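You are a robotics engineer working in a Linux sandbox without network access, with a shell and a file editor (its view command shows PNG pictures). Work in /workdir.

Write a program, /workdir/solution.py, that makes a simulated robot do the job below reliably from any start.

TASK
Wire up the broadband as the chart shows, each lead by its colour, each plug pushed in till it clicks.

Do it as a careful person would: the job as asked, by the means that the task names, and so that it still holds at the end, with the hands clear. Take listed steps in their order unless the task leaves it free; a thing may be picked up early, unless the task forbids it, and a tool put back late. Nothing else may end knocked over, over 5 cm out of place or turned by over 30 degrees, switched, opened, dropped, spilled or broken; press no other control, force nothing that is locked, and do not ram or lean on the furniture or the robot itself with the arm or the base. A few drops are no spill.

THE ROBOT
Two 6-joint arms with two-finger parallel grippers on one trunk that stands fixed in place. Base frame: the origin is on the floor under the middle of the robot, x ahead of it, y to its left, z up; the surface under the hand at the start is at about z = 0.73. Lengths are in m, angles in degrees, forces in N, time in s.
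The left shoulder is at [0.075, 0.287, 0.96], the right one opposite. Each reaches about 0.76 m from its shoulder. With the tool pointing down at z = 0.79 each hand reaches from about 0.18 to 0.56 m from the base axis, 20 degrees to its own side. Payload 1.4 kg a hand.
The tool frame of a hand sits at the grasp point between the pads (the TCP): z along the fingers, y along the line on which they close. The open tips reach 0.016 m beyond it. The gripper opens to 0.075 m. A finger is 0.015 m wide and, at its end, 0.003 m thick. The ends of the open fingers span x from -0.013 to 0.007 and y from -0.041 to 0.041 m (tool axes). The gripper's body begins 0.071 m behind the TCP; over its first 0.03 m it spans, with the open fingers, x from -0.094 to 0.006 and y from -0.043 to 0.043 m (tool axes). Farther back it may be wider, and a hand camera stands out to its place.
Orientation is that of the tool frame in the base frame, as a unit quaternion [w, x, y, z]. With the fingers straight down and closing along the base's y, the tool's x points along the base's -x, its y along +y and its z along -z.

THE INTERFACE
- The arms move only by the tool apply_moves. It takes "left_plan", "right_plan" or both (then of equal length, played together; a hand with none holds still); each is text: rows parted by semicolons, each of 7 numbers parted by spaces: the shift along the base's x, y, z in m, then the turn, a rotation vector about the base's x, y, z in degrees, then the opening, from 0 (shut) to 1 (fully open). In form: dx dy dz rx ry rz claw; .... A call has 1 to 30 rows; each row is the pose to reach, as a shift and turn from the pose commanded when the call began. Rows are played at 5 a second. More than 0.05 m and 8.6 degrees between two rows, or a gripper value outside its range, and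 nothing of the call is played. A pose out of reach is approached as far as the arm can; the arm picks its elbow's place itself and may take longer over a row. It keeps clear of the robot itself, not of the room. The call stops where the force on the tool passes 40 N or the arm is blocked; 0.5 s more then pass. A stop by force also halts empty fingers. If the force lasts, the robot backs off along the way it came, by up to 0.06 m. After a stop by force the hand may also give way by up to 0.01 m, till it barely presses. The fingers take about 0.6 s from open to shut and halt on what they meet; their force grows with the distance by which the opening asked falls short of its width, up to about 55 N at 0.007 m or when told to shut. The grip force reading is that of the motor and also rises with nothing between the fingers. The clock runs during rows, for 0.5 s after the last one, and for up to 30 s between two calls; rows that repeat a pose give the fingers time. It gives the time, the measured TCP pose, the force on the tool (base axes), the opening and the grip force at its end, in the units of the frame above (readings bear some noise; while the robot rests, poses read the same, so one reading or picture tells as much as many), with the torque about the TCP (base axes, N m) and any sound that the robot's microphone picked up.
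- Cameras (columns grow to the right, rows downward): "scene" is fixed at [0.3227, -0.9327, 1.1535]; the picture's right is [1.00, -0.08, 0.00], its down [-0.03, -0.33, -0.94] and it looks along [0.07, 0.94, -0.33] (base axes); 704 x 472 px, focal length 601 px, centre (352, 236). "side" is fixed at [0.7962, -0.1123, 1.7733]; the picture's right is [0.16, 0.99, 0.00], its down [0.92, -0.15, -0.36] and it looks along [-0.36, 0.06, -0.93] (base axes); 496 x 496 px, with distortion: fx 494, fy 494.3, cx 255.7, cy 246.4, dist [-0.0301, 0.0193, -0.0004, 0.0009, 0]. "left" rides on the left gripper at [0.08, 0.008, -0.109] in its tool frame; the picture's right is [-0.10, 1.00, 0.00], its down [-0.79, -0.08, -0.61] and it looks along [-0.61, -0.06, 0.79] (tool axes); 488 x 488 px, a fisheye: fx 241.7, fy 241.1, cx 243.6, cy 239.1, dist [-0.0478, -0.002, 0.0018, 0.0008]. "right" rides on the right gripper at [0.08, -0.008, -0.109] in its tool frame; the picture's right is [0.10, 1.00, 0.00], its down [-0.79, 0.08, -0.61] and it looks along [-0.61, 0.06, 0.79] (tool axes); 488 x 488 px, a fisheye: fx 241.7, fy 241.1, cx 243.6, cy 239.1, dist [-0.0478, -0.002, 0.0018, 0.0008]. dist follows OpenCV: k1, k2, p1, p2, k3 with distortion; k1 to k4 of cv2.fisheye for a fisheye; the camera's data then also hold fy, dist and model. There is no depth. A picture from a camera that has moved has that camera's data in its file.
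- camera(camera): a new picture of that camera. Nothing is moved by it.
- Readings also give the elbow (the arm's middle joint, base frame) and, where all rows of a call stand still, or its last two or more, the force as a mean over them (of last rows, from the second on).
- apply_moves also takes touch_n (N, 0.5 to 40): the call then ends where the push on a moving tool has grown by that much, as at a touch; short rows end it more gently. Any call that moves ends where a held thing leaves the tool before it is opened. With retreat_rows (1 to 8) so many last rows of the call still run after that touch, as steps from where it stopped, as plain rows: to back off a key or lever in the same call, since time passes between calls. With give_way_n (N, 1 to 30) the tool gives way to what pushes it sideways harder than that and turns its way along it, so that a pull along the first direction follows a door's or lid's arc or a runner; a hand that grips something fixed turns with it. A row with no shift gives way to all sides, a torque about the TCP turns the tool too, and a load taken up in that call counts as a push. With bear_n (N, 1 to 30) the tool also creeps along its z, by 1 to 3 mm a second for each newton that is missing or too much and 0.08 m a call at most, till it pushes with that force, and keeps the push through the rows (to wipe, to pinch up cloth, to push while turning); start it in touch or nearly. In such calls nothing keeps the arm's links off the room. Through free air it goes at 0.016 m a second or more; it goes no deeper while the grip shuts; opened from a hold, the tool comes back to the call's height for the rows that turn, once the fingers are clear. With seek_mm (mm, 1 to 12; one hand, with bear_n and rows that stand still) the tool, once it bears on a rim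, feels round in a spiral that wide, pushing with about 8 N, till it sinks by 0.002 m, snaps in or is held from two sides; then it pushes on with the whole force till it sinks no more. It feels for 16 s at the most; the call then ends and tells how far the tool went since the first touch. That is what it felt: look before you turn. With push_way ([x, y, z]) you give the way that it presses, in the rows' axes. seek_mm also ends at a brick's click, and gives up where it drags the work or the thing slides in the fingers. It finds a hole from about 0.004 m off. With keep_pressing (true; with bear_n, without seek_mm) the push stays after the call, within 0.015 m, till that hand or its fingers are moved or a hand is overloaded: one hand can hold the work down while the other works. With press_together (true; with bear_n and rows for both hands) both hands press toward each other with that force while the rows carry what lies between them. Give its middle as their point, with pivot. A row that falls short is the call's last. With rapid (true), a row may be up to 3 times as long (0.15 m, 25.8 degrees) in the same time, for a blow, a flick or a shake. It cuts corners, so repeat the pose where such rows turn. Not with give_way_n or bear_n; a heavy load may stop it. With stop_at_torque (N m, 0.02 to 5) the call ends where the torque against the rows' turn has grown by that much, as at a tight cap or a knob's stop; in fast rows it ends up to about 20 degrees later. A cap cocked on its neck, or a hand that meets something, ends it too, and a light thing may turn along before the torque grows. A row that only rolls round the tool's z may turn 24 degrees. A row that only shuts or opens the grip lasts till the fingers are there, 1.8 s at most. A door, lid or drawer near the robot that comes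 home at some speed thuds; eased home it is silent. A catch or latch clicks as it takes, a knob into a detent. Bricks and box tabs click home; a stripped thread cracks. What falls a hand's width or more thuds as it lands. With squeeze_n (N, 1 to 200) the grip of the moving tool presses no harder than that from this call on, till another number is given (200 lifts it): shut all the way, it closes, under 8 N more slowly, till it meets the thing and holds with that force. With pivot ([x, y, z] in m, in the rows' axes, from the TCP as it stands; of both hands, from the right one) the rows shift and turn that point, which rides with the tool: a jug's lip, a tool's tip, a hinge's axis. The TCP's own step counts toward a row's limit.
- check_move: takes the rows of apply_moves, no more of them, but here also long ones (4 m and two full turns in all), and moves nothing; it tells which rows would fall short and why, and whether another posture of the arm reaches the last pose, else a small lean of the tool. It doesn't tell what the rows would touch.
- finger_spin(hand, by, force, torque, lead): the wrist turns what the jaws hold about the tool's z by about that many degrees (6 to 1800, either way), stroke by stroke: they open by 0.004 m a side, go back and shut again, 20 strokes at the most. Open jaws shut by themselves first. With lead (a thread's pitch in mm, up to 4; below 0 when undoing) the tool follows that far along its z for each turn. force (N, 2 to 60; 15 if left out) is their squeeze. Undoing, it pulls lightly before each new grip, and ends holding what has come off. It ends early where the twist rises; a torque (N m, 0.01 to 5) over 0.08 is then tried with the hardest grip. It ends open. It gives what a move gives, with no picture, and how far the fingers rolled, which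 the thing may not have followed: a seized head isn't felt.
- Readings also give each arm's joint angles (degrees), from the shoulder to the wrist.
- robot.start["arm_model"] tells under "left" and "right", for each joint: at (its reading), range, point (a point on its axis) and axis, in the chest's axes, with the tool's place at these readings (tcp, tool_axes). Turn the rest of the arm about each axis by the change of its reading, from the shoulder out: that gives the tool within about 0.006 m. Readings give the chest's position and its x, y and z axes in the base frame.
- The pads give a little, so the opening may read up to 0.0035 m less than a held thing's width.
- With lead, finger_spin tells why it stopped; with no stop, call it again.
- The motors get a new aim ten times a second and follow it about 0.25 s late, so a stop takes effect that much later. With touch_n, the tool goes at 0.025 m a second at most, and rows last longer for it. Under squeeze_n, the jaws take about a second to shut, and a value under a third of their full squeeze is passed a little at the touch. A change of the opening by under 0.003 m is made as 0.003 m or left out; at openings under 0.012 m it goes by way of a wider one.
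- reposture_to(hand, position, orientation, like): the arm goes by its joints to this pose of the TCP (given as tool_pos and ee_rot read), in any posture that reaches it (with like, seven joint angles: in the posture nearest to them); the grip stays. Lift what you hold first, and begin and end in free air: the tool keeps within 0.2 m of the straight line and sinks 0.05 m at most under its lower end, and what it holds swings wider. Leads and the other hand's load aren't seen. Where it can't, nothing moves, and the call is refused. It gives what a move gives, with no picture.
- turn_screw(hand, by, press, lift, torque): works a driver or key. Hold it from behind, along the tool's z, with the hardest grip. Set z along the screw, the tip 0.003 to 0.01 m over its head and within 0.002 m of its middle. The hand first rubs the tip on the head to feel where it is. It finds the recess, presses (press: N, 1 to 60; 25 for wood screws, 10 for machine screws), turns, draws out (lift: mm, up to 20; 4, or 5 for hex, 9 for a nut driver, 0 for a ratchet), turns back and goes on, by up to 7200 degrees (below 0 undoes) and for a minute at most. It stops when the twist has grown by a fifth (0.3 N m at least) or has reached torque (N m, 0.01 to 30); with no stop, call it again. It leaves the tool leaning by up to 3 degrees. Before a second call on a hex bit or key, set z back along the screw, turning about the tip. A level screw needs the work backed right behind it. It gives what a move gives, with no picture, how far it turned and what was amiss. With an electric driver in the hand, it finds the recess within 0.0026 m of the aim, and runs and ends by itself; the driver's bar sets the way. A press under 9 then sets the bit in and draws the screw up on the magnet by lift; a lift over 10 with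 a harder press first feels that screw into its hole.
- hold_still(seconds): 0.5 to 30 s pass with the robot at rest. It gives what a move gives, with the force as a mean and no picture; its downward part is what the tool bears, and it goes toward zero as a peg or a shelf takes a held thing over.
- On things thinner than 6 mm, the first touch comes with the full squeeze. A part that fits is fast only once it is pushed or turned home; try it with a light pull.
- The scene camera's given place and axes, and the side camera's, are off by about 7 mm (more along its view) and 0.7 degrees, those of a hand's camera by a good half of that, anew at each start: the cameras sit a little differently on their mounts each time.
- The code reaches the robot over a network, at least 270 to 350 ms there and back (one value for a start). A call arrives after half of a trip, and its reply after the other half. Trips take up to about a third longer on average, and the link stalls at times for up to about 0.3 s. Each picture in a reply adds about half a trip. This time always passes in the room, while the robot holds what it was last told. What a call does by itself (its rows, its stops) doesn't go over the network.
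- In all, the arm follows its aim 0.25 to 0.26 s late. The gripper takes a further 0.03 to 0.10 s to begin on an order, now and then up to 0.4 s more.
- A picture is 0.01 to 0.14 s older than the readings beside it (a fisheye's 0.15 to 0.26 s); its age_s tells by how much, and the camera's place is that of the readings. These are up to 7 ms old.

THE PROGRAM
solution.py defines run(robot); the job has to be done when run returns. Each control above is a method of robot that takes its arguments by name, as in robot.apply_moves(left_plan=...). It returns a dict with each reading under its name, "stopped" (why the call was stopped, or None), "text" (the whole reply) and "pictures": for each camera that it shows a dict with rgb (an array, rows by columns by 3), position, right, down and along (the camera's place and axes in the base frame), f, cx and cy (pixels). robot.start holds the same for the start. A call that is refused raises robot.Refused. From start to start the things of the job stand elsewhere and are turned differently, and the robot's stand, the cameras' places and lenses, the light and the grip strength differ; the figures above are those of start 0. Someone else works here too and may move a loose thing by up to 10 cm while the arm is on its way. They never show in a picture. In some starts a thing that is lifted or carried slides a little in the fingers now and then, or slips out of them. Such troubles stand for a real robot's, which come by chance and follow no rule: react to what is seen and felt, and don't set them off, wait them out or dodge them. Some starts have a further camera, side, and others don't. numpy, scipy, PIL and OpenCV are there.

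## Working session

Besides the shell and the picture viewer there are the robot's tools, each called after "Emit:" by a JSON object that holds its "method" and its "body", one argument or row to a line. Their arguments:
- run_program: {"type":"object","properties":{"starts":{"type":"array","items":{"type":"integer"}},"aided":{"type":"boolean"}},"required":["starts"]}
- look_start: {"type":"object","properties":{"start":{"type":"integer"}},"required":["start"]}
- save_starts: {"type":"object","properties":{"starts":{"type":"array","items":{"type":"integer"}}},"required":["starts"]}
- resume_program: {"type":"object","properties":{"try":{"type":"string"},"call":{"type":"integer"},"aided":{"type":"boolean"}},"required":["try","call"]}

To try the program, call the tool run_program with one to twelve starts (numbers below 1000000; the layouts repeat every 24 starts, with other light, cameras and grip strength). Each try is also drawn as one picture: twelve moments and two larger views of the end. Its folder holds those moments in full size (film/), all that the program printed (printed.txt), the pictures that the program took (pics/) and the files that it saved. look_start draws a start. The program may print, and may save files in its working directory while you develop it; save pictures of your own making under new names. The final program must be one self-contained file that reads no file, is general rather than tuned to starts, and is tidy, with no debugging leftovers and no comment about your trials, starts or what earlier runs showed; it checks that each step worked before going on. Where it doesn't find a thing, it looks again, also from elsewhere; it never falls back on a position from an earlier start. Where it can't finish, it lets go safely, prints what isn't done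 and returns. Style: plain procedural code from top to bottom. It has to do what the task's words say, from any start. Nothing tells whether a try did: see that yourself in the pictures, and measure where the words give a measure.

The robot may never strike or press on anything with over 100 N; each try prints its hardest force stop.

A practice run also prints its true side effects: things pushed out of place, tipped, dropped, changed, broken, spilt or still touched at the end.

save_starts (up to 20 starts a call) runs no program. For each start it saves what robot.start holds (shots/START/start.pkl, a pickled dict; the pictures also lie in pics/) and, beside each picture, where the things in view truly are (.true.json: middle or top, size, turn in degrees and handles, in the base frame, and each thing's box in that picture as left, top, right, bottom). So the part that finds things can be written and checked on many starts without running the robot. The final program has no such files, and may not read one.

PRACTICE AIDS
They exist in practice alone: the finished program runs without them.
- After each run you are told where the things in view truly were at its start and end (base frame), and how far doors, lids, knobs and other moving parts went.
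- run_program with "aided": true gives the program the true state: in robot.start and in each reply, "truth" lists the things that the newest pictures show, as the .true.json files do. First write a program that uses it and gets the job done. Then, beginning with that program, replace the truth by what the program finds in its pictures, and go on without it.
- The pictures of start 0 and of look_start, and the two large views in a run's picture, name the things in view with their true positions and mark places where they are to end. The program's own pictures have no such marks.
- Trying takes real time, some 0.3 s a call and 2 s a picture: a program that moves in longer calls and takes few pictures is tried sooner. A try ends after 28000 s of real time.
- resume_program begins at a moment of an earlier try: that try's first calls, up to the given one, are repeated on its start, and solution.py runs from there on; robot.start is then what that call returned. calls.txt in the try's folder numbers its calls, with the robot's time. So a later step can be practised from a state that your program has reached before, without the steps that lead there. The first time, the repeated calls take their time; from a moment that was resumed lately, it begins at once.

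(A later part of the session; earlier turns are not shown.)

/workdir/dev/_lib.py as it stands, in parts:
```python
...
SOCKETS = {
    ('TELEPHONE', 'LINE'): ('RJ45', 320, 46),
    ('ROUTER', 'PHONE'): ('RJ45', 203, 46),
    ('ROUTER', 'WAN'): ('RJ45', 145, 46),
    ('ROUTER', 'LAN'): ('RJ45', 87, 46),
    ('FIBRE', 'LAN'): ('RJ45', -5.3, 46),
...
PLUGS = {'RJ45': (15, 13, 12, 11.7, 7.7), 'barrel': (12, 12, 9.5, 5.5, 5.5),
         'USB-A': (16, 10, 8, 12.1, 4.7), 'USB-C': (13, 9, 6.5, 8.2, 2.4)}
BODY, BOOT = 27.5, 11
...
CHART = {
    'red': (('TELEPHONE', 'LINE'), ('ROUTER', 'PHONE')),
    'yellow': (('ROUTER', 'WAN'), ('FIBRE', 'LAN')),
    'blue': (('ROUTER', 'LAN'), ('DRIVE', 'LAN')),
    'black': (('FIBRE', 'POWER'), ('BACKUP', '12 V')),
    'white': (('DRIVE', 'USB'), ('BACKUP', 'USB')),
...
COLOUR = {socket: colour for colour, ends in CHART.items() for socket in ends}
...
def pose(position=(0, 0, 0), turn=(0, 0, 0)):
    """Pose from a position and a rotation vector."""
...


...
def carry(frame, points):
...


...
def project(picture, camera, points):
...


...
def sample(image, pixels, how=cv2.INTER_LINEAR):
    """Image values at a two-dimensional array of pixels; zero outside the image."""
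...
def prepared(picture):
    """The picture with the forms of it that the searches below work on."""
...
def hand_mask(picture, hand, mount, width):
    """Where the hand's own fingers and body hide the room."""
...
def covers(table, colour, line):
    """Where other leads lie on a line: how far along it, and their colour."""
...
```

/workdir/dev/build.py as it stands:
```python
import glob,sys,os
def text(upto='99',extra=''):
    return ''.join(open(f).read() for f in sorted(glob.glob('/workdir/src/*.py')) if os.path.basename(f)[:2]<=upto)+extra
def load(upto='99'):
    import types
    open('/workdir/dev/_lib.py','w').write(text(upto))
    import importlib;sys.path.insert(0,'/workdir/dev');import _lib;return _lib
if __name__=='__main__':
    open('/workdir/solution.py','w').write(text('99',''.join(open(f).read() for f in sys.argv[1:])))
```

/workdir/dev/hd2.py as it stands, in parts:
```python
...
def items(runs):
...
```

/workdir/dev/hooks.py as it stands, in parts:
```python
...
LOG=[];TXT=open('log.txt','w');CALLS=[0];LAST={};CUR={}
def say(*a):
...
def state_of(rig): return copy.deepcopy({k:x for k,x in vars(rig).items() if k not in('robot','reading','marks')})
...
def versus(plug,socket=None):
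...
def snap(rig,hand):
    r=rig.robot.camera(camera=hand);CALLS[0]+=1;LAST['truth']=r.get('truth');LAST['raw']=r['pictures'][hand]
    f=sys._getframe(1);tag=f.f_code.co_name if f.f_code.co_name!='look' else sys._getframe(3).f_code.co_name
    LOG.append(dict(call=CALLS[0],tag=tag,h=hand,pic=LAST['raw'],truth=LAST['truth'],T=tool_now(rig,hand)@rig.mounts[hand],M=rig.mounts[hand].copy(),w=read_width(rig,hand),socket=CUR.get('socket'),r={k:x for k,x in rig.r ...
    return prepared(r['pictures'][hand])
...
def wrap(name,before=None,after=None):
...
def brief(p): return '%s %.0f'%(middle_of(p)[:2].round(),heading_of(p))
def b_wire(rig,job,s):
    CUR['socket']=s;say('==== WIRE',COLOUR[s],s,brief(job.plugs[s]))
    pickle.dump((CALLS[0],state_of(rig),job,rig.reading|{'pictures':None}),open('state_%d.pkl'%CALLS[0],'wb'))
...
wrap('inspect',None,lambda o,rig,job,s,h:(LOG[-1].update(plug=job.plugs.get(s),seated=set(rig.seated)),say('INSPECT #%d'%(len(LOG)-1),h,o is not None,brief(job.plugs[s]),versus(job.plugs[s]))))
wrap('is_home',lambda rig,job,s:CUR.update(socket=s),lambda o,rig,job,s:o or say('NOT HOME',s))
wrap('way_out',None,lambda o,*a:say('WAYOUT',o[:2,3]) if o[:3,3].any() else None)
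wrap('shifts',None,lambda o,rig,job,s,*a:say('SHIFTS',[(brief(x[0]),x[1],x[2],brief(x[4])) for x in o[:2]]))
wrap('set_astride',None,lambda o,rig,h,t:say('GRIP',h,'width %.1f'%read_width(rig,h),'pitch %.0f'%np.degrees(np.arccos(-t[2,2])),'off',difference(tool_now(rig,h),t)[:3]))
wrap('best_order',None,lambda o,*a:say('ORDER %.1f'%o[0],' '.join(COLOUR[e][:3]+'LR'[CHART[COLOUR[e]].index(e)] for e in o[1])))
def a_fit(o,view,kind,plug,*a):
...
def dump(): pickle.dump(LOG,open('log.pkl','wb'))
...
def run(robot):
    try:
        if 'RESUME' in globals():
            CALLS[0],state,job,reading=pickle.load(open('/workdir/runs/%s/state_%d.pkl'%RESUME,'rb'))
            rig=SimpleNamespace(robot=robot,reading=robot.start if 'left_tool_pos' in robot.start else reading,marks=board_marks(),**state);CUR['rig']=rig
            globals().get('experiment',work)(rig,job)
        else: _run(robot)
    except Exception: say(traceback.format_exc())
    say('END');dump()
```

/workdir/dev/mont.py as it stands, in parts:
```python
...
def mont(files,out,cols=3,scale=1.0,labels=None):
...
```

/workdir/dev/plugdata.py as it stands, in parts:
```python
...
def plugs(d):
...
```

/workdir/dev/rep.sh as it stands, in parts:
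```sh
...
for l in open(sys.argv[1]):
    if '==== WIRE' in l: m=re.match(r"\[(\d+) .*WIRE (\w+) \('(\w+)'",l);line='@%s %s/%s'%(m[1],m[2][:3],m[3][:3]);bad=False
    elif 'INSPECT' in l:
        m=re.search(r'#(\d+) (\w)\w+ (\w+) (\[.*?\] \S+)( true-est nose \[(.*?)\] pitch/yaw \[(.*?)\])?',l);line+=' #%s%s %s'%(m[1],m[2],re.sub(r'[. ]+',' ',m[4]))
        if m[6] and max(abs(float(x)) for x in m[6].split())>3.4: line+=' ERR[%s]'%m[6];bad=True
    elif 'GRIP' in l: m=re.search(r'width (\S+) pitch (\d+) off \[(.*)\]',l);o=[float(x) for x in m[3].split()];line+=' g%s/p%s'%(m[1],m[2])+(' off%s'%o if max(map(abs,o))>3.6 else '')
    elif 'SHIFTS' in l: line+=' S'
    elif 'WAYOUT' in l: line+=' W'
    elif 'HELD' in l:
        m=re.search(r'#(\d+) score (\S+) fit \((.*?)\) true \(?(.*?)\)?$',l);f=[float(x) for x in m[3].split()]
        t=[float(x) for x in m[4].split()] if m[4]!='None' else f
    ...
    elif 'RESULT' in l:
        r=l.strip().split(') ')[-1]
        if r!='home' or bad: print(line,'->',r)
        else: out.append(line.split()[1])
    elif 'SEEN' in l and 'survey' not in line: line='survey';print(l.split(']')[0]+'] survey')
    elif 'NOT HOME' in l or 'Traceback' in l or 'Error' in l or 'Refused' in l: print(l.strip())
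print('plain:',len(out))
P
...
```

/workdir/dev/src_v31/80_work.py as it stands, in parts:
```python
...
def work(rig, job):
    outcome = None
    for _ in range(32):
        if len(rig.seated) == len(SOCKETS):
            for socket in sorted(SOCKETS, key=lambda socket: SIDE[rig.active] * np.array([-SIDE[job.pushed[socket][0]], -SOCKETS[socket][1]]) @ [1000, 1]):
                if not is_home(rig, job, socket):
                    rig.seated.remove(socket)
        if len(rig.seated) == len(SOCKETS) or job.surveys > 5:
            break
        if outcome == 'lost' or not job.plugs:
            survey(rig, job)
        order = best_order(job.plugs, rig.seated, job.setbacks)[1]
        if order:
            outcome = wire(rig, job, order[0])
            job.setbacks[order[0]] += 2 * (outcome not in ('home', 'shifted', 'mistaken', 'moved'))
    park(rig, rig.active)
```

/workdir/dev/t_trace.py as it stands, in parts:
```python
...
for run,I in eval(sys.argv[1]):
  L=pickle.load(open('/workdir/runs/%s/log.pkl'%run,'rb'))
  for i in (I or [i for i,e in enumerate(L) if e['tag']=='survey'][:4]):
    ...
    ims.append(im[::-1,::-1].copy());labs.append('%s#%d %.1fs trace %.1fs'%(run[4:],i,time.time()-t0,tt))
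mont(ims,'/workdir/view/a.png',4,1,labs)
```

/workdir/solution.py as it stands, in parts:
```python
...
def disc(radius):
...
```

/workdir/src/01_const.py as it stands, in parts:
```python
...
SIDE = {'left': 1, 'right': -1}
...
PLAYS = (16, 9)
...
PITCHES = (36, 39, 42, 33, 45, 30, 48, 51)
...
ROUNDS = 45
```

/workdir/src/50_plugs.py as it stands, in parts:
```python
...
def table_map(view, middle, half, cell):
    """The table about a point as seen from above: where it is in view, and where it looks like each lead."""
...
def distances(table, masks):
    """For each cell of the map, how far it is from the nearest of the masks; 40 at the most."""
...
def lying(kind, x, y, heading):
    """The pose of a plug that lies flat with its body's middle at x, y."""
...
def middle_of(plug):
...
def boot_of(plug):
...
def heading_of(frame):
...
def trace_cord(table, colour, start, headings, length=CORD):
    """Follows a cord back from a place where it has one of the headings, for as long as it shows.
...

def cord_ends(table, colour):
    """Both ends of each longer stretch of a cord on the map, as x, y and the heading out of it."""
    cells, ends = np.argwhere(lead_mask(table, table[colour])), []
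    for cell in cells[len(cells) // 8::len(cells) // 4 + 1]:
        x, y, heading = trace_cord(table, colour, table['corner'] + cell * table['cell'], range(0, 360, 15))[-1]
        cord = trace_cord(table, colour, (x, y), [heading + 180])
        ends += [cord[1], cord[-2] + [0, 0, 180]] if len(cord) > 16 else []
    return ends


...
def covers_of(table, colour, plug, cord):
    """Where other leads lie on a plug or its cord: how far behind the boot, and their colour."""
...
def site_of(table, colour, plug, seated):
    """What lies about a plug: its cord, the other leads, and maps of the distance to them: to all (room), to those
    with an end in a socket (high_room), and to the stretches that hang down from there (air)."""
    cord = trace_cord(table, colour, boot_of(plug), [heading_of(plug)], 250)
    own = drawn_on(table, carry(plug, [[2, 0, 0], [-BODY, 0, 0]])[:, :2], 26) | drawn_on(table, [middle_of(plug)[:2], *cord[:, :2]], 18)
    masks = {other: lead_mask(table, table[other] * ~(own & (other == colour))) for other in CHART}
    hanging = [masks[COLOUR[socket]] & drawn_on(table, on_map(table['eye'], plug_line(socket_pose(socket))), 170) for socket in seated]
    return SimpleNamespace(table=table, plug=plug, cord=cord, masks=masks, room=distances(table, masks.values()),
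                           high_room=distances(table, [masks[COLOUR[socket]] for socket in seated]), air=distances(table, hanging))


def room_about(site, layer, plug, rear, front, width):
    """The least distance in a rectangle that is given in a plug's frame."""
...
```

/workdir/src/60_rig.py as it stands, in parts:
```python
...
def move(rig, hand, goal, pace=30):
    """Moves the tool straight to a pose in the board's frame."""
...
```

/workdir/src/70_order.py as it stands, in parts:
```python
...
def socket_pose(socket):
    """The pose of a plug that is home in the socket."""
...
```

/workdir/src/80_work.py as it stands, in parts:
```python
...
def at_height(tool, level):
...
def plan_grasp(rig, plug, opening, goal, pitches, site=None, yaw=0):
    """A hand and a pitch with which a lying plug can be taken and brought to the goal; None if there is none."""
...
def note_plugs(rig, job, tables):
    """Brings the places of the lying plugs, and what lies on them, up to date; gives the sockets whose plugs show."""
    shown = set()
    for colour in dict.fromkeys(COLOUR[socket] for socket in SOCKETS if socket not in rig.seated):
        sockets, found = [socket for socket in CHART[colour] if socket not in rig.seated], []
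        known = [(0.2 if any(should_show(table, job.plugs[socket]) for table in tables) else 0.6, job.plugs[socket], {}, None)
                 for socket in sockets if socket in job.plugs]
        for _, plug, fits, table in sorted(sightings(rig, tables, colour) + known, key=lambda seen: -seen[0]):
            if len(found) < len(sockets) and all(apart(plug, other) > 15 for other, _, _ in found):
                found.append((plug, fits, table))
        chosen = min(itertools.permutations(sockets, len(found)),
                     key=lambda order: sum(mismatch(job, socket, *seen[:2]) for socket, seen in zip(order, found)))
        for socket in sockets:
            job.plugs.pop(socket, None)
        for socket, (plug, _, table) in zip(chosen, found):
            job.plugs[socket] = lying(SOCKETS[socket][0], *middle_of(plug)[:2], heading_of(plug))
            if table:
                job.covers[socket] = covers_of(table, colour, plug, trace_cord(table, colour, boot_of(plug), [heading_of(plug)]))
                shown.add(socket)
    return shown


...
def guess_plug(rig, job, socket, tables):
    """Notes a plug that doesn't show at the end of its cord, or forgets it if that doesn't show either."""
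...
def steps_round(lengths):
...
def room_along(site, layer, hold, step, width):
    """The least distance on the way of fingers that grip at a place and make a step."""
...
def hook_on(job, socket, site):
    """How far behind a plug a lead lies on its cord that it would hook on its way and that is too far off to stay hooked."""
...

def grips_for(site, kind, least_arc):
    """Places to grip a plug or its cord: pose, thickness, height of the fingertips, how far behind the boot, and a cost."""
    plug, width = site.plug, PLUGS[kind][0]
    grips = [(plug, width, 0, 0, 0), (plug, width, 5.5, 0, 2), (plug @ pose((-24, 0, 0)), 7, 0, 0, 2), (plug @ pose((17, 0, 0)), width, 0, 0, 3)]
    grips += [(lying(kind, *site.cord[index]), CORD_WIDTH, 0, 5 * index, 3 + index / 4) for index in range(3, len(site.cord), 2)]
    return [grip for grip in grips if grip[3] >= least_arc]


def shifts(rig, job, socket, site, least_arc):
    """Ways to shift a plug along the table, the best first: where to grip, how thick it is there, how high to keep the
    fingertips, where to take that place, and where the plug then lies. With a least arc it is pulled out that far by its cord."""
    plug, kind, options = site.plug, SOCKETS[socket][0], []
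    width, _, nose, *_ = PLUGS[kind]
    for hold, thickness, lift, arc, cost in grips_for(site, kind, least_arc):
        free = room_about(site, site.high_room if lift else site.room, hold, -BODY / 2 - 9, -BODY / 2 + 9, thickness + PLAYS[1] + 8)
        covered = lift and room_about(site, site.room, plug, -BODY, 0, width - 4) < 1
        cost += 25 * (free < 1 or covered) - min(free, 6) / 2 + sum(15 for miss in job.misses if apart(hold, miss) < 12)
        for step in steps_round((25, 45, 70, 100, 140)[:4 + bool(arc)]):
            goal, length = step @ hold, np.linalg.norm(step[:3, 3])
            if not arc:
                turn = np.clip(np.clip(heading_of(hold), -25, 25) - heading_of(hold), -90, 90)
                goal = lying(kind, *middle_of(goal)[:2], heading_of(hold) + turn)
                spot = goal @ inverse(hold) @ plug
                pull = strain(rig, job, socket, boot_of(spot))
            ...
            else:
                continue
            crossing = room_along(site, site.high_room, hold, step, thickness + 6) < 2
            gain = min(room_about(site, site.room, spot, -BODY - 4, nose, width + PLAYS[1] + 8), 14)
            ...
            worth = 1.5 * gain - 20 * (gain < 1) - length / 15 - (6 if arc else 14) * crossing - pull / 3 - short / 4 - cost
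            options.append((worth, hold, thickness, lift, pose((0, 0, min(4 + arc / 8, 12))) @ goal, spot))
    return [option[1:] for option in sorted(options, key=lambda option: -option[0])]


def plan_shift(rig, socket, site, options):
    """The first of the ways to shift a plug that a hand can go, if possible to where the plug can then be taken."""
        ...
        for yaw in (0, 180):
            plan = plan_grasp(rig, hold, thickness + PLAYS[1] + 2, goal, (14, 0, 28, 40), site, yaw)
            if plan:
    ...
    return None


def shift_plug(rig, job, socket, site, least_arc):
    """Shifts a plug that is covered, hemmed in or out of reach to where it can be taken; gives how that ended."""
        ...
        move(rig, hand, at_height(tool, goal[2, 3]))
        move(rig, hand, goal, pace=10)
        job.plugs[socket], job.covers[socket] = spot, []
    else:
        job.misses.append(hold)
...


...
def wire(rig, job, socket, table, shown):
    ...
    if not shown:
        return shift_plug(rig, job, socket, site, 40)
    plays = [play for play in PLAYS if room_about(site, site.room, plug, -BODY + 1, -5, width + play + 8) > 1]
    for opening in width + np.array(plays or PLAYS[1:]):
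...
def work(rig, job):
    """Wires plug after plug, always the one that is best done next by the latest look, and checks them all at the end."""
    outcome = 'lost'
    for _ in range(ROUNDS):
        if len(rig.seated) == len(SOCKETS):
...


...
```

```bash
cd /workdir && python - <<'E'
s=open('src/80_work.py').read()
s=s.replace("    outcome = 'lost'\n    for _ in range(ROUNDS):","    outcome = None\n    for _ in range(ROUNDS):")
s=s.replace('''        return shift_plug(rig, job, socket, site, 40)
''','''        return 'shifted' if shift_plug(rig, job, socket, site, 40) == 'shifted' else 'lost'
''')
s=s.replace('''def grips_for(site, kind, least_arc):''','''def grips_for(rig, site, kind, least_arc):''').replace('''    return [grip for grip in grips if grip[3] >= least_arc]
''','''    return [(hold, thickness, lift, arc, cost) for hold, thickness, lift, arc, cost in grips if arc >= least_arc
            and any(plan_grasp(rig, hold, thickness + PLAYS[1] + 2, hold, STEEP_PITCHES, site, yaw) for yaw in (0, 180))]
''').replace("grips_for(site, kind, least_arc):\n        free","grips_for(rig, site, kind, least_arc):\n        free").replace("goal, (14, 0, 28, 40), site","goal, STEEP_PITCHES, site")
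open('src/80_work.py','w').write(s)
open('src/01_const.py','a').write("STEEP_PITCHES = (14, 0, 28, 40)\n")
h=open('dev/hooks.py').read()
h=h.replace("sys._getframe(3).f_code.co_name\n","next(g for g in(sys._getframe(k).f_code.co_name for k in(3,4)) if g!='look_from')\n")
a=h.index('def b_wire');b=h.index("wrap('is_home'")
h=h[:a]+'''def b_inspect(rig,job,s):
    CUR['socket']=s;CUR['rig']=rig;say('==== WIRE',COLOUR[s],s,brief(job.plugs[s]))
    pickle.dump((CALLS[0],state_of(rig),job,rig.reading|{'pictures':None}),open('state_%d.pkl'%CALLS[0],'wb'))
def a_inspect(o,rig,job,s):
    LOG[-1].update(plug=job.plugs.get(s),seated=set(rig.seated))
    say('INSPECT #%d'%(len(LOG)-1),rig.active,o[1],*((brief(job.plugs[s]),versus(job.plugs[s]) if o[1] else '','covers',list({c:a for a,c in job.covers.get(s,[])[::-1]}.items())) if s in job.plugs else ['[none] 0']))
wrap('inspect',b_inspect,a_inspect)
wrap('wire',None,lambda o,rig,job,s,*a:say('==== RESULT',COLOUR[s],s,o))
wrap('survey',None,lambda o,rig,job:[say('SEEN',COLOUR[s],s,brief(p),list({c:a for a,c in job.covers.get(s,[])[::-1]}.items())) for s,p in job.plugs.items()])
wrap('guess_plug',None,lambda o,rig,job,s,t:say('GUESS',s,brief(job.plugs[s]) if s in job.plugs else None))
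def site_picture(site,e,plan):
    T=site.table;xs,ys=(T['corner'][j]+np.arange(T['seen'].shape[j])*T['cell'] for j in (0,1))
    im=(255*(sample(e['pic']['rgb'].astype('f4'),project(e['pic'],e['T'],np.stack(np.broadcast_arrays(xs[:,None],ys[None],7),-1)))/255)**0.7).astype('u1')[...,::-1].copy()
    im[(site.room>0)&(site.room<1)]=(255,0,255);im[(site.air>0)&(site.air<1)]=(255,255,255)
    px=lambda q:np.round((np.array(q)[...,:2]-T['corner'])/T['cell'])[...,::-1].astype(np.int32)
    def rect(pl,a,b,w,col): cv2.polylines(im,[px(carry(pl,[[a,w/2,0],[b,w/2,0],[b,-w/2,0],[a,-w/2,0]]))],True,col,1)
    rect(site.plug,-BODY,0,15,(0,255,0))
    for q in px(site.cord): cv2.circle(im,tuple(q.tolist()),1,(255,255,0),-1)
    if plan:
        rect(plan[1],-BODY/2-9,-BODY/2+9,plan[2]+6,(0,0,0));rect(plan[5],-BODY,0,15,(255,255,255));cv2.arrowedLine(im,*map(tuple,px([plan[3][:3,3],plan[4][:3,3]]).tolist()),(0,0,0),1)
    return im[::-1,::-1].copy()
def a_plan(o,rig,s,site,opts):
    say('SHIFTS',len(opts),o and (o[0],brief(o[1]),o[2],o[4][:3,3],brief(o[5])));cv2.imwrite('site_%03d.png'%(len(LOG)-1),site_picture(site,LOG[-1],o))
wrap('plan_shift',None,a_plan)
wrap('hook_on',None,lambda o,*a:o and say('HOOK',o))
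'''+h[b:]
h=h.replace("wrap('shifts',None,lambda o,rig,job,s,*a:say('SHIFTS',[(brief(x[0]),x[1],x[2],brief(x[4])) for x in o[:2]]))\n","")
h=h.replace("wrap('best_order',None,lambda o,*a:say('ORDER %.1f'%o[0],' '.join(COLOUR[e][:3]+'LR'[CHART[COLOUR[e]].index(e)] for e in o[1])))","wrap('first_choices',None,lambda o,*a:say('ORDER',' '.join(COLOUR[e][:3]+'LR'[CHART[COLOUR[e]].index(e)]+' %.1f'%o[e] for e in sorted(o,key=o.get))))")
h=h.replace("**state);CUR['rig']=rig","**state);CUR['rig']=rig;vars(rig).setdefault('grounds',{h:np.zeros(3) for h in SIDE});vars(job).setdefault('covers',{});job.misses=[m for m in job.misses if m.ndim==2]")
open('dev/hooks.py','w').write(h)
r=open('dev/rep.sh').read()
r=r.replace("    elif 'SHIFTS' in l: line+=' S'\n","    elif 'SHIFTS' in l: line+=' S'\n    elif 'HOOK' in l: line+=' HOOK'\n    elif 'GUESS' in l: print('   ',l.strip())\n")
r=r.replace("if '==== WIRE' in l: m=","if '==== WIRE' in l:\n        if line.startswith('@') and not ended: print(line,'-> put off/lost')\n        ended=False;m=").replace("        r=l.strip().split(') ')[-1]\n","        r=l.strip().split(') ')[-1];ended=True\n")
r=r.replace("line+=' #%s%s %s'%(m[1],m[2],re.sub(r'[. ]+',' ',m[4]))","line+=' #%s%s %s'%(m[1],m[2],re.sub(r'[. ]+',' ',m[4]))+' UNSEEN'*(m[3]=='False')")
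r=r.replace("elif 'SEEN' in l and 'survey' not in line: line='survey';print(l.split(']')[0]+'] survey')","elif 'SEEN' in l and 'survey' not in line:\n        if line.startswith('@') and not ended: print(line,'-> lost')\n        line='survey';print(l.split(']')[0]+'] survey')")
open('dev/rep.sh','w').write(r)
E
cat > dev/t_site.py <<'E'
# offline: decisions at logged inspect pictures.  t_site.py "[('018_start0',[79,93])]"
from common import *
import collections,_lib
src=open('/workdir/dev/hooks.py').read();exec(src[src.index('def site_picture'):src.index('def a_plan')])
ims=[];labs=[]
for run,I in eval(sys.argv[1]):
  L=pickle.load(open('/workdir/runs/%s/log.pkl'%run,'rb'))
  for i in (I or [i for i,e in enumerate(L) if e['tag']=='inspect' and e.get('plug') is not None]):
    e=L[i];p=prepared(e['pic']);v=dict(picture=p,camera=e['T'],hidden=cv2.dilate(hand_mask(p,e['h'],e['M'],e['w']).astype('u1'),np.ones((5,5)))>0)
    rig=SimpleNamespace(**e['state']);s=e['socket'];c=COLOUR[s];k=SOCKETS[s][0];t0=time.time()
    job=SimpleNamespace(plugs={s:e['plug']},covers={},misses=[]);x,y,_=middle_of(e['plug'])
    T=table_map(v,[x-20,y],[180,200],0.8);shown=s in note_plugs(rig,job,[T])
    if not shown or len(sys.argv)>3: guess_plug(rig,job,s,[T]);shown=False
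    if s not in job.plugs: print(run,i,'lost');continue
    plug=job.plugs[s];site=site_of(T,c,plug,rig.seated);w=PLUGS[k][0]
    plays=[play for play in PLAYS if room_about(site,site.room,plug,-BODY+1,-5,w+play+8)>1]
    plan=plan_grasp(rig,plug,w+min(plays,default=9),socket_pose(s),PITCHES,site);hook=hook_on(job,s,site);t1=time.time()
    sh=None;need=not plan or not plays or hook or not shown
    if need: sh=plan_shift(rig,s,site,shifts(rig,job,s,site,40 if not shown else hook and hook+15))
    elif len(sys.argv)>2: continue
    ims.append(site_picture(site,e,sh)[30:-60,60:-60]);labs.append('%s#%d %s %s %s %s h%d %.0f+%.0fs'%(run[9:],i,c[:3],'' if shown else 'GUESS',plays,plan and plan[1],hook,t1-t0,time.time()-t1))
mont(ims,'/workdir/view/a.png',min(5,len(ims)),1,labs)
E
cd dev && python t_site.py "[('018_start0',[79,87,90,93,111]),('018_start3',[69,99,101,106]),('018_start10',[25,34,59,61,63,65,76,86,88,102,116])]"
```

```text
(no output)
```

View /workdir/view/a.png

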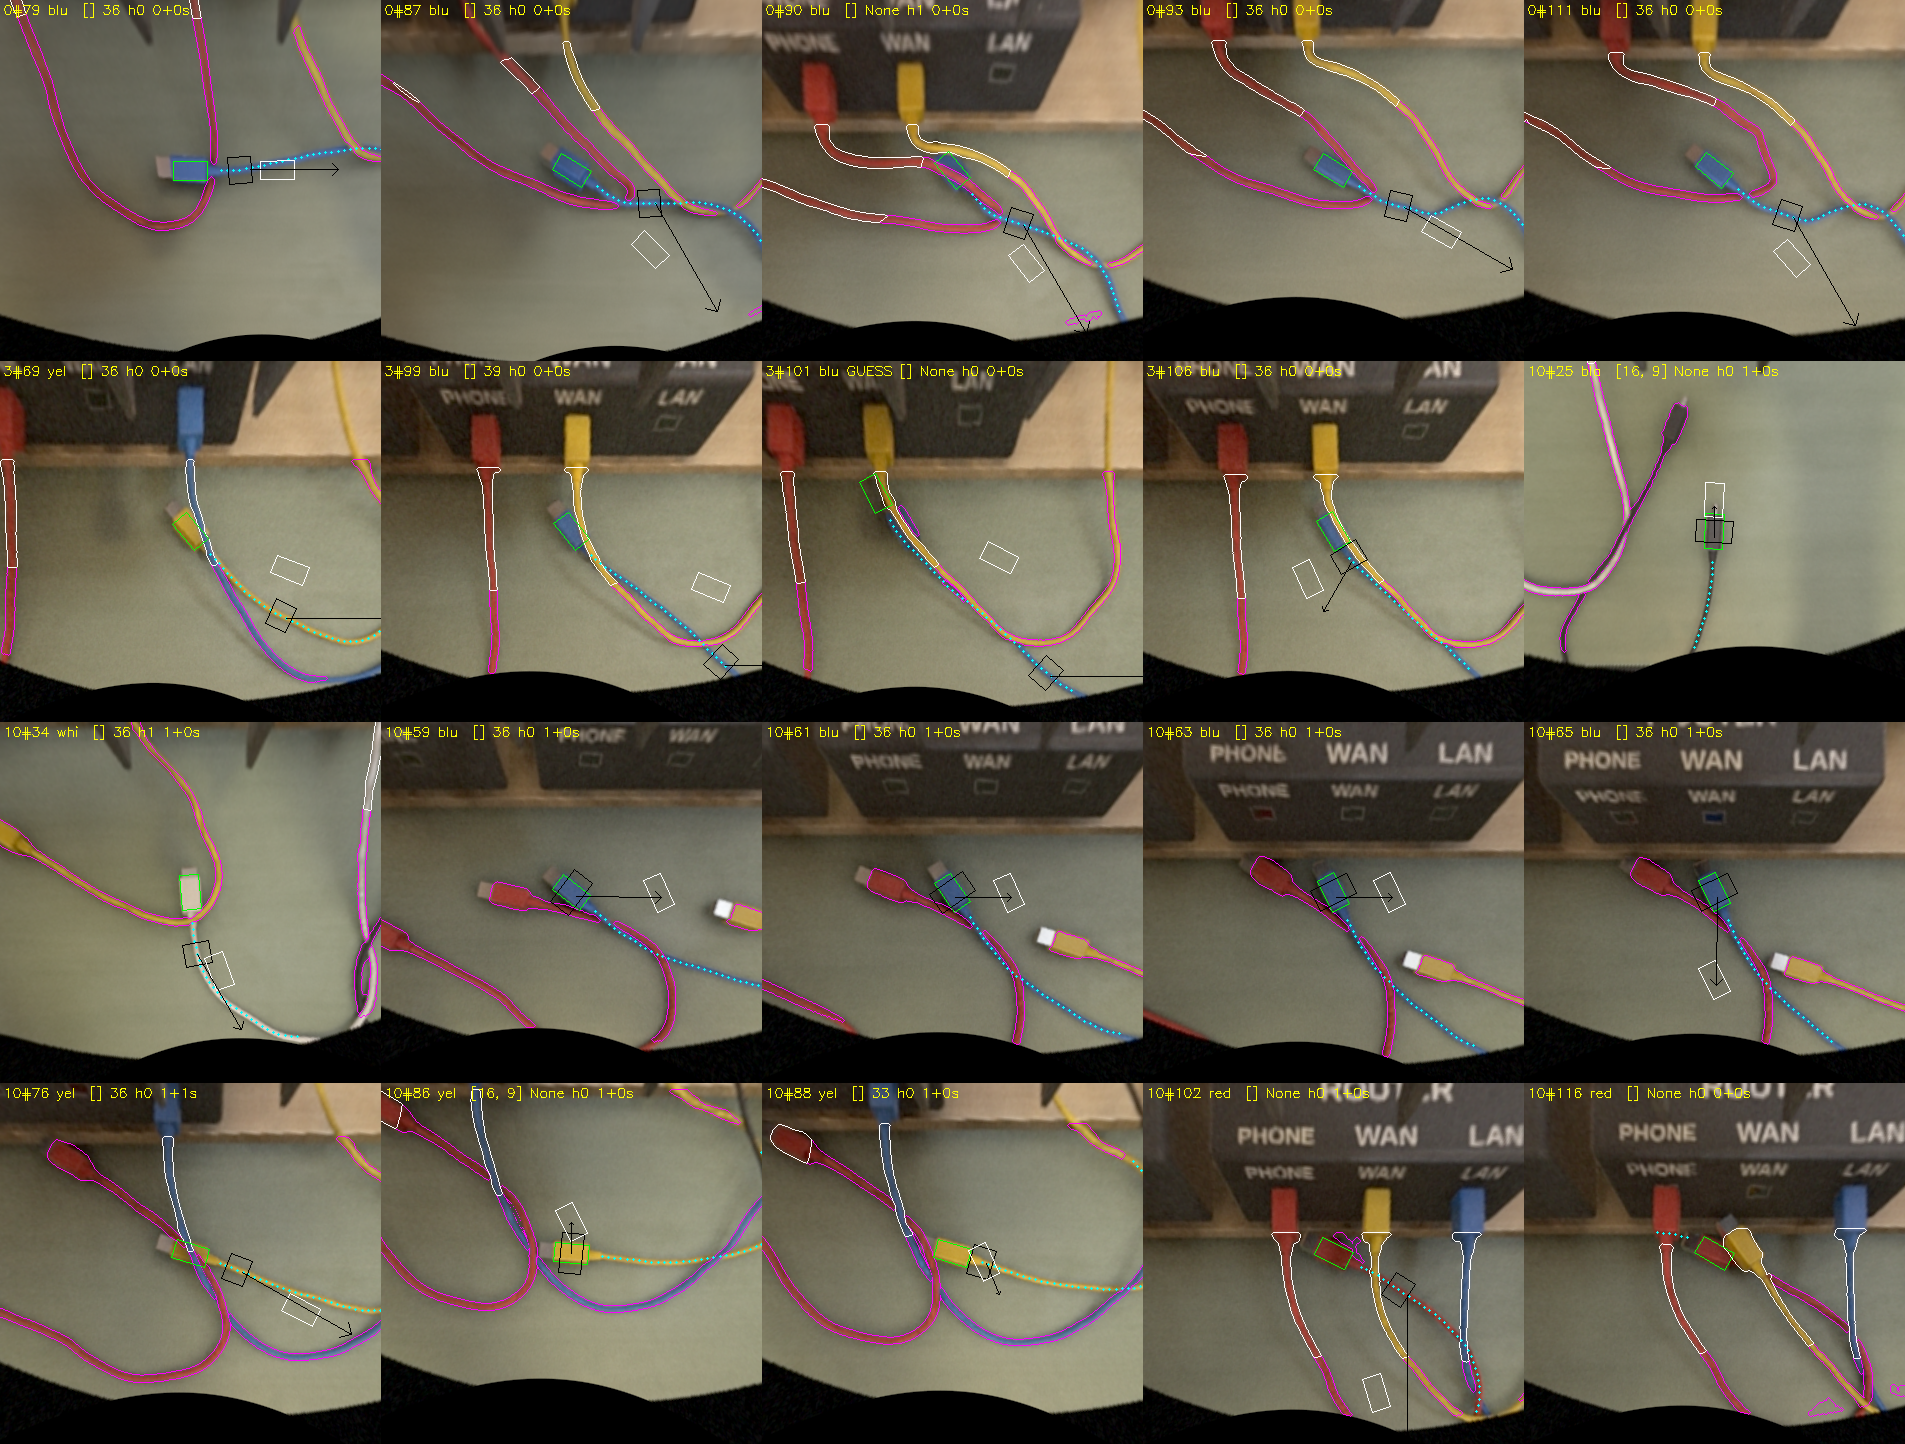

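```bash
cd /workdir && python - <<'E'
s=open('src/80_work.py').read()
s=s.replace('''    width, _, nose, *_ = PLUGS[kind]
    for hold, thickness, lift, arc, cost in grips_for(''','''    width, _, nose, *_ = PLUGS[kind]
    on_top = all(arc > 110 for arc, _ in job.covers.get(socket, []))
    for hold, thickness, lift, arc, cost in grips_for(''')
s=s.replace('''        for step in steps_round((25, 45, 70, 100, 140)[:4 + bool(arc)]):''','''        height, hindrances = (22, site.air) if on_top and not arc else (min(4 + arc / 8, 12), site.high_room)
        for step in steps_round((25, 45, 70, 100, 140)[:4 + bool(arc)]):''')
s=s.replace("crossing = room_along(site, site.high_room, hold,","crossing = room_along(site, hindrances, hold,")
s=s.replace("pose((0, 0, min(4 + arc / 8, 12))) @ goal, spot))","pose((0, 0, height)) @ goal, spot))")
s=s.replace('''        move(rig, hand, goal, pace=10)
        job.plugs''','''        move(rig, hand, goal, pace=10)
        move(rig, hand, at_height(goal, tool[2, 3] + 2), pace=8)
        job.plugs''')
s=s.replace('''            job.plugs[socket] = lying(SOCKETS[socket][0], *middle_of(plug)[:2], heading_of(plug))
            if table:
                job.covers[socket] = covers_of(table, colour, plug, trace_cord(table, colour, boot_of(plug), [heading_of(plug)]))
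                shown.add(socket)
''','''            job.plugs[socket] = lying(SOCKETS[socket][0], *middle_of(plug)[:2], heading_of(plug))
            if table:
                job.plugs[socket], cord = with_cord(table, colour, job.plugs[socket])
                job.covers[socket] = covers_of(table, colour, job.plugs[socket], cord)
                shown.add(socket)
''')
open('src/80_work.py','w').write(s)
s=open('src/50_plugs.py').read()
s=s.replace('''def cord_ends(''','''def with_cord(table, colour, plug):
    """A lying plug and its cord; the plug turned round if a cord leaves it only at the other end."""
    cord = trace_cord(table, colour, boot_of(plug), [heading_of(plug)])
    turned = plug @ pose((-BODY, 0, 0), (0, 0, 180))
    other = trace_cord(table, colour, boot_of(turned), [heading_of(turned)]) if len(cord) < 8 else cord
    return (turned, other) if len(other) > len(cord) + 10 else (plug, cord)


def cord_ends(''')
open('src/50_plugs.py','w').write(s)
E
cd dev && python t_site.py "[('018_start0',[79]),('018_start10',[59,63,116,119]),('018_start19',[]),('018_start2',[]),('018_start5',[]),('017_start13',[]),('017_start14',[])]" only && cd .. && python dev/build.py dev/hooks.py
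```

```text
Traceback (most recent call last):
  File "/workdir/dev/t_site.py", line 12, in <module>
    T=table_map(v,[x-20,y],[180,200],0.8);shown=s in note_plugs(rig,job,[T])
                                                     ~~~~~~~~~~^^^^^^^^^^^^^
  File "/workdir/dev/_lib.py", line 1216, in note_plugs
    for colour in dict.fromkeys(COLOUR[socket] for socket in SOCKETS if socket not in rig.seated):
                  ~~~~~~~~~~~~~^^^^^^^^^^^^^^^^^^^^^^^^^^^^^^^^^^^^^^^^^^^^^^^^^^^^^^^^^^^^^^^^^^
  File "/workdir/dev/_lib.py", line 1216, in <genexpr>
    for colour in dict.fromkeys(COLOUR[socket] for socket in SOCKETS if socket not in rig.seated):
                                                                                      ^^^^^^^^^^
AttributeError: 'types.SimpleNamespace' object has no attribute 'seated'
```

View /workdir/view/a.png

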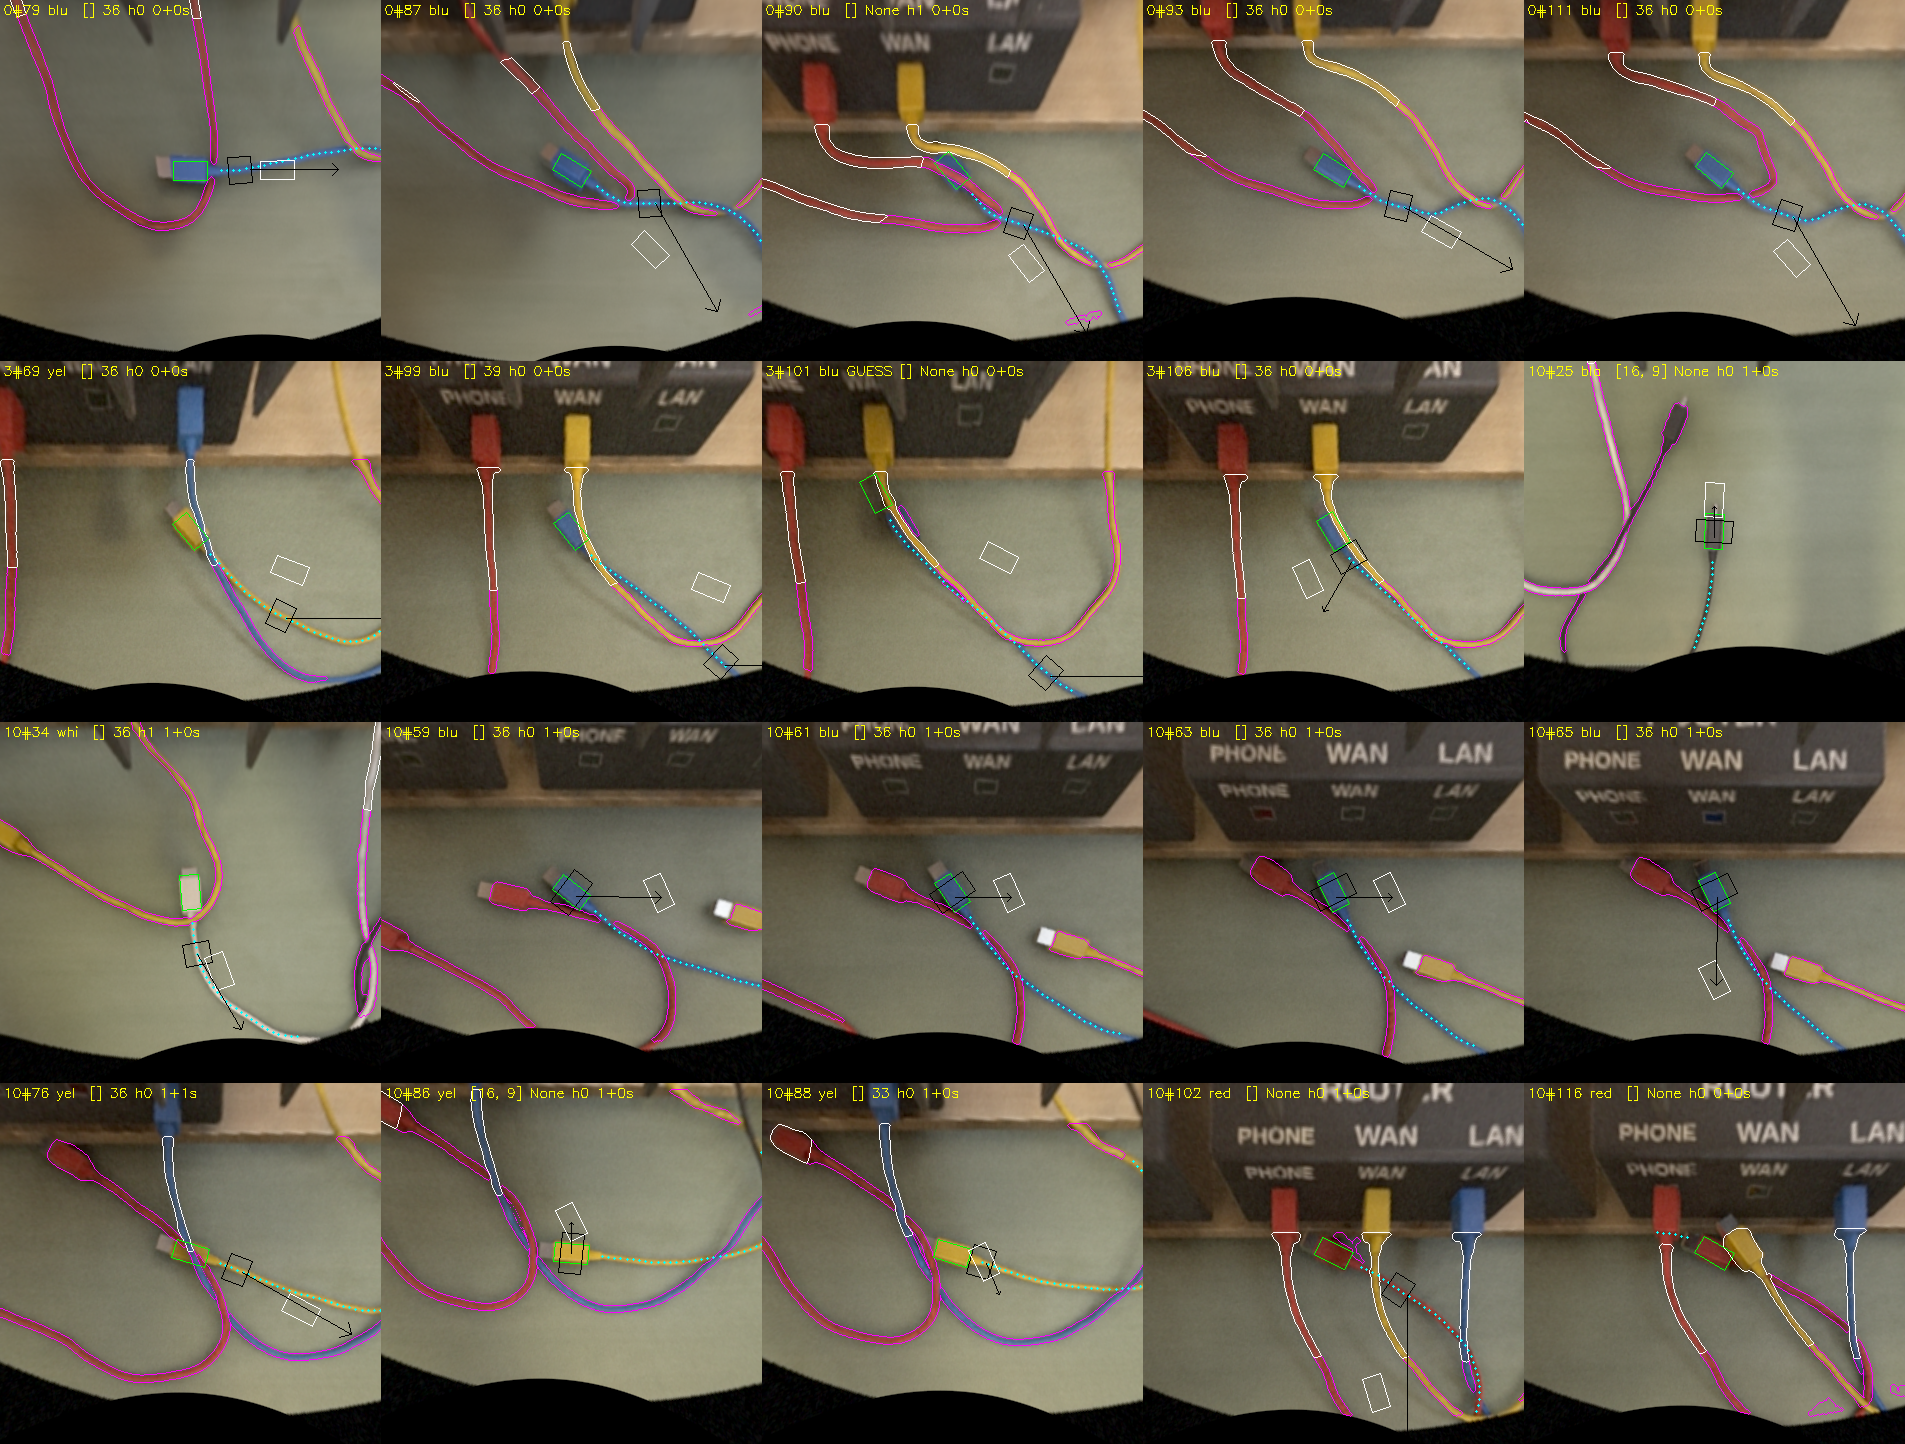

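```bash
cd /workdir/dev && python t_site.py "[('018_start0',[79]),('018_start10',[59,116]),('018_start19',[]),('018_start2',[]),('018_start5',[])]" only && cd .. && python dev/build.py dev/hooks.py && python -c "
from PIL import Image
im=Image.open('/workdir/view/a.png');print(im.size)"
```

```text
(1905, 722)
```

View /workdir/view/a.png

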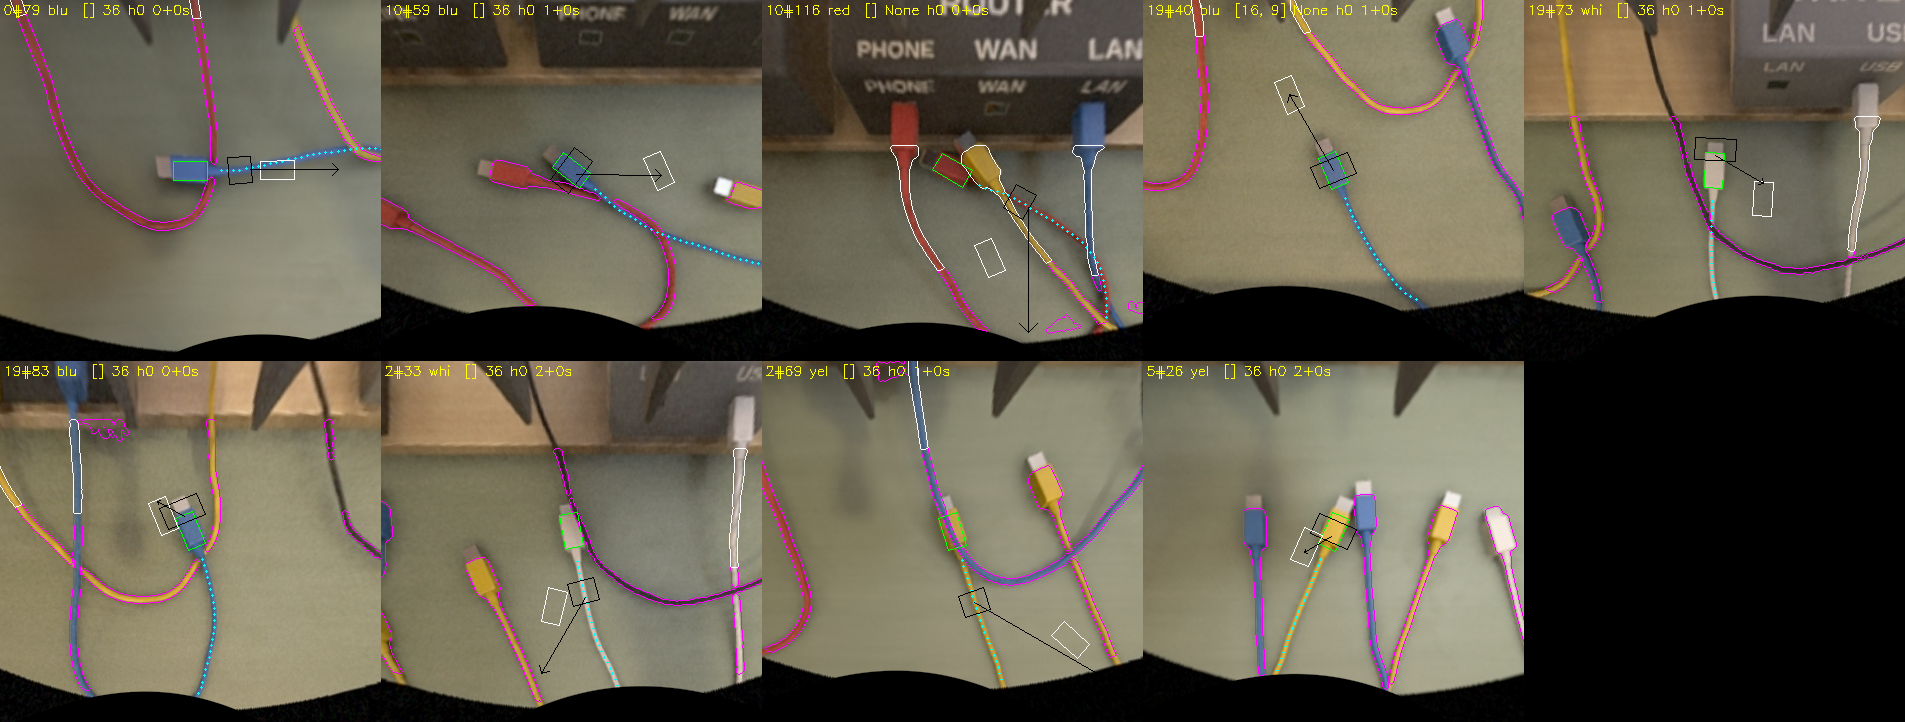

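```bash
cd /workdir && python - <<'E'
s=open('src/50_plugs.py').read()
s=s.replace('''    return SimpleNamespace(table=table, plug=plug, cord=cord, masks=masks, room=distances(table, masks.values()),
                           high_room=distances(table, [masks[COLOUR[socket]] for socket in seated]), air=distances(table, hanging))
''','''    bodies = [cv2.morphologyEx(mask.astype(np.uint8), cv2.MORPH_OPEN, disc(4 / table['cell'])) for mask in masks.values()]
    return SimpleNamespace(table=table, plug=plug, cord=cord, masks=masks, room=distances(table, masks.values()),
                           high_room=distances(table, bodies + [masks[COLOUR[socket]] for socket in seated]), air=distances(table, hanging))
''').replace('''to all (room), to those
    with an end in a socket (high_room), and''','''to all (room), to their plugs
    and those with an end in a socket (high_room), and''')
open('src/50_plugs.py','w').write(s)
E
cd dev && python t_site.py "[('018_start5',[26])]" only; cd .. && python dev/build.py dev/hooks.py && python -m pyflakes solution.py 2>&1 | head
```

```text
python3.13: No module named pyflakes
```

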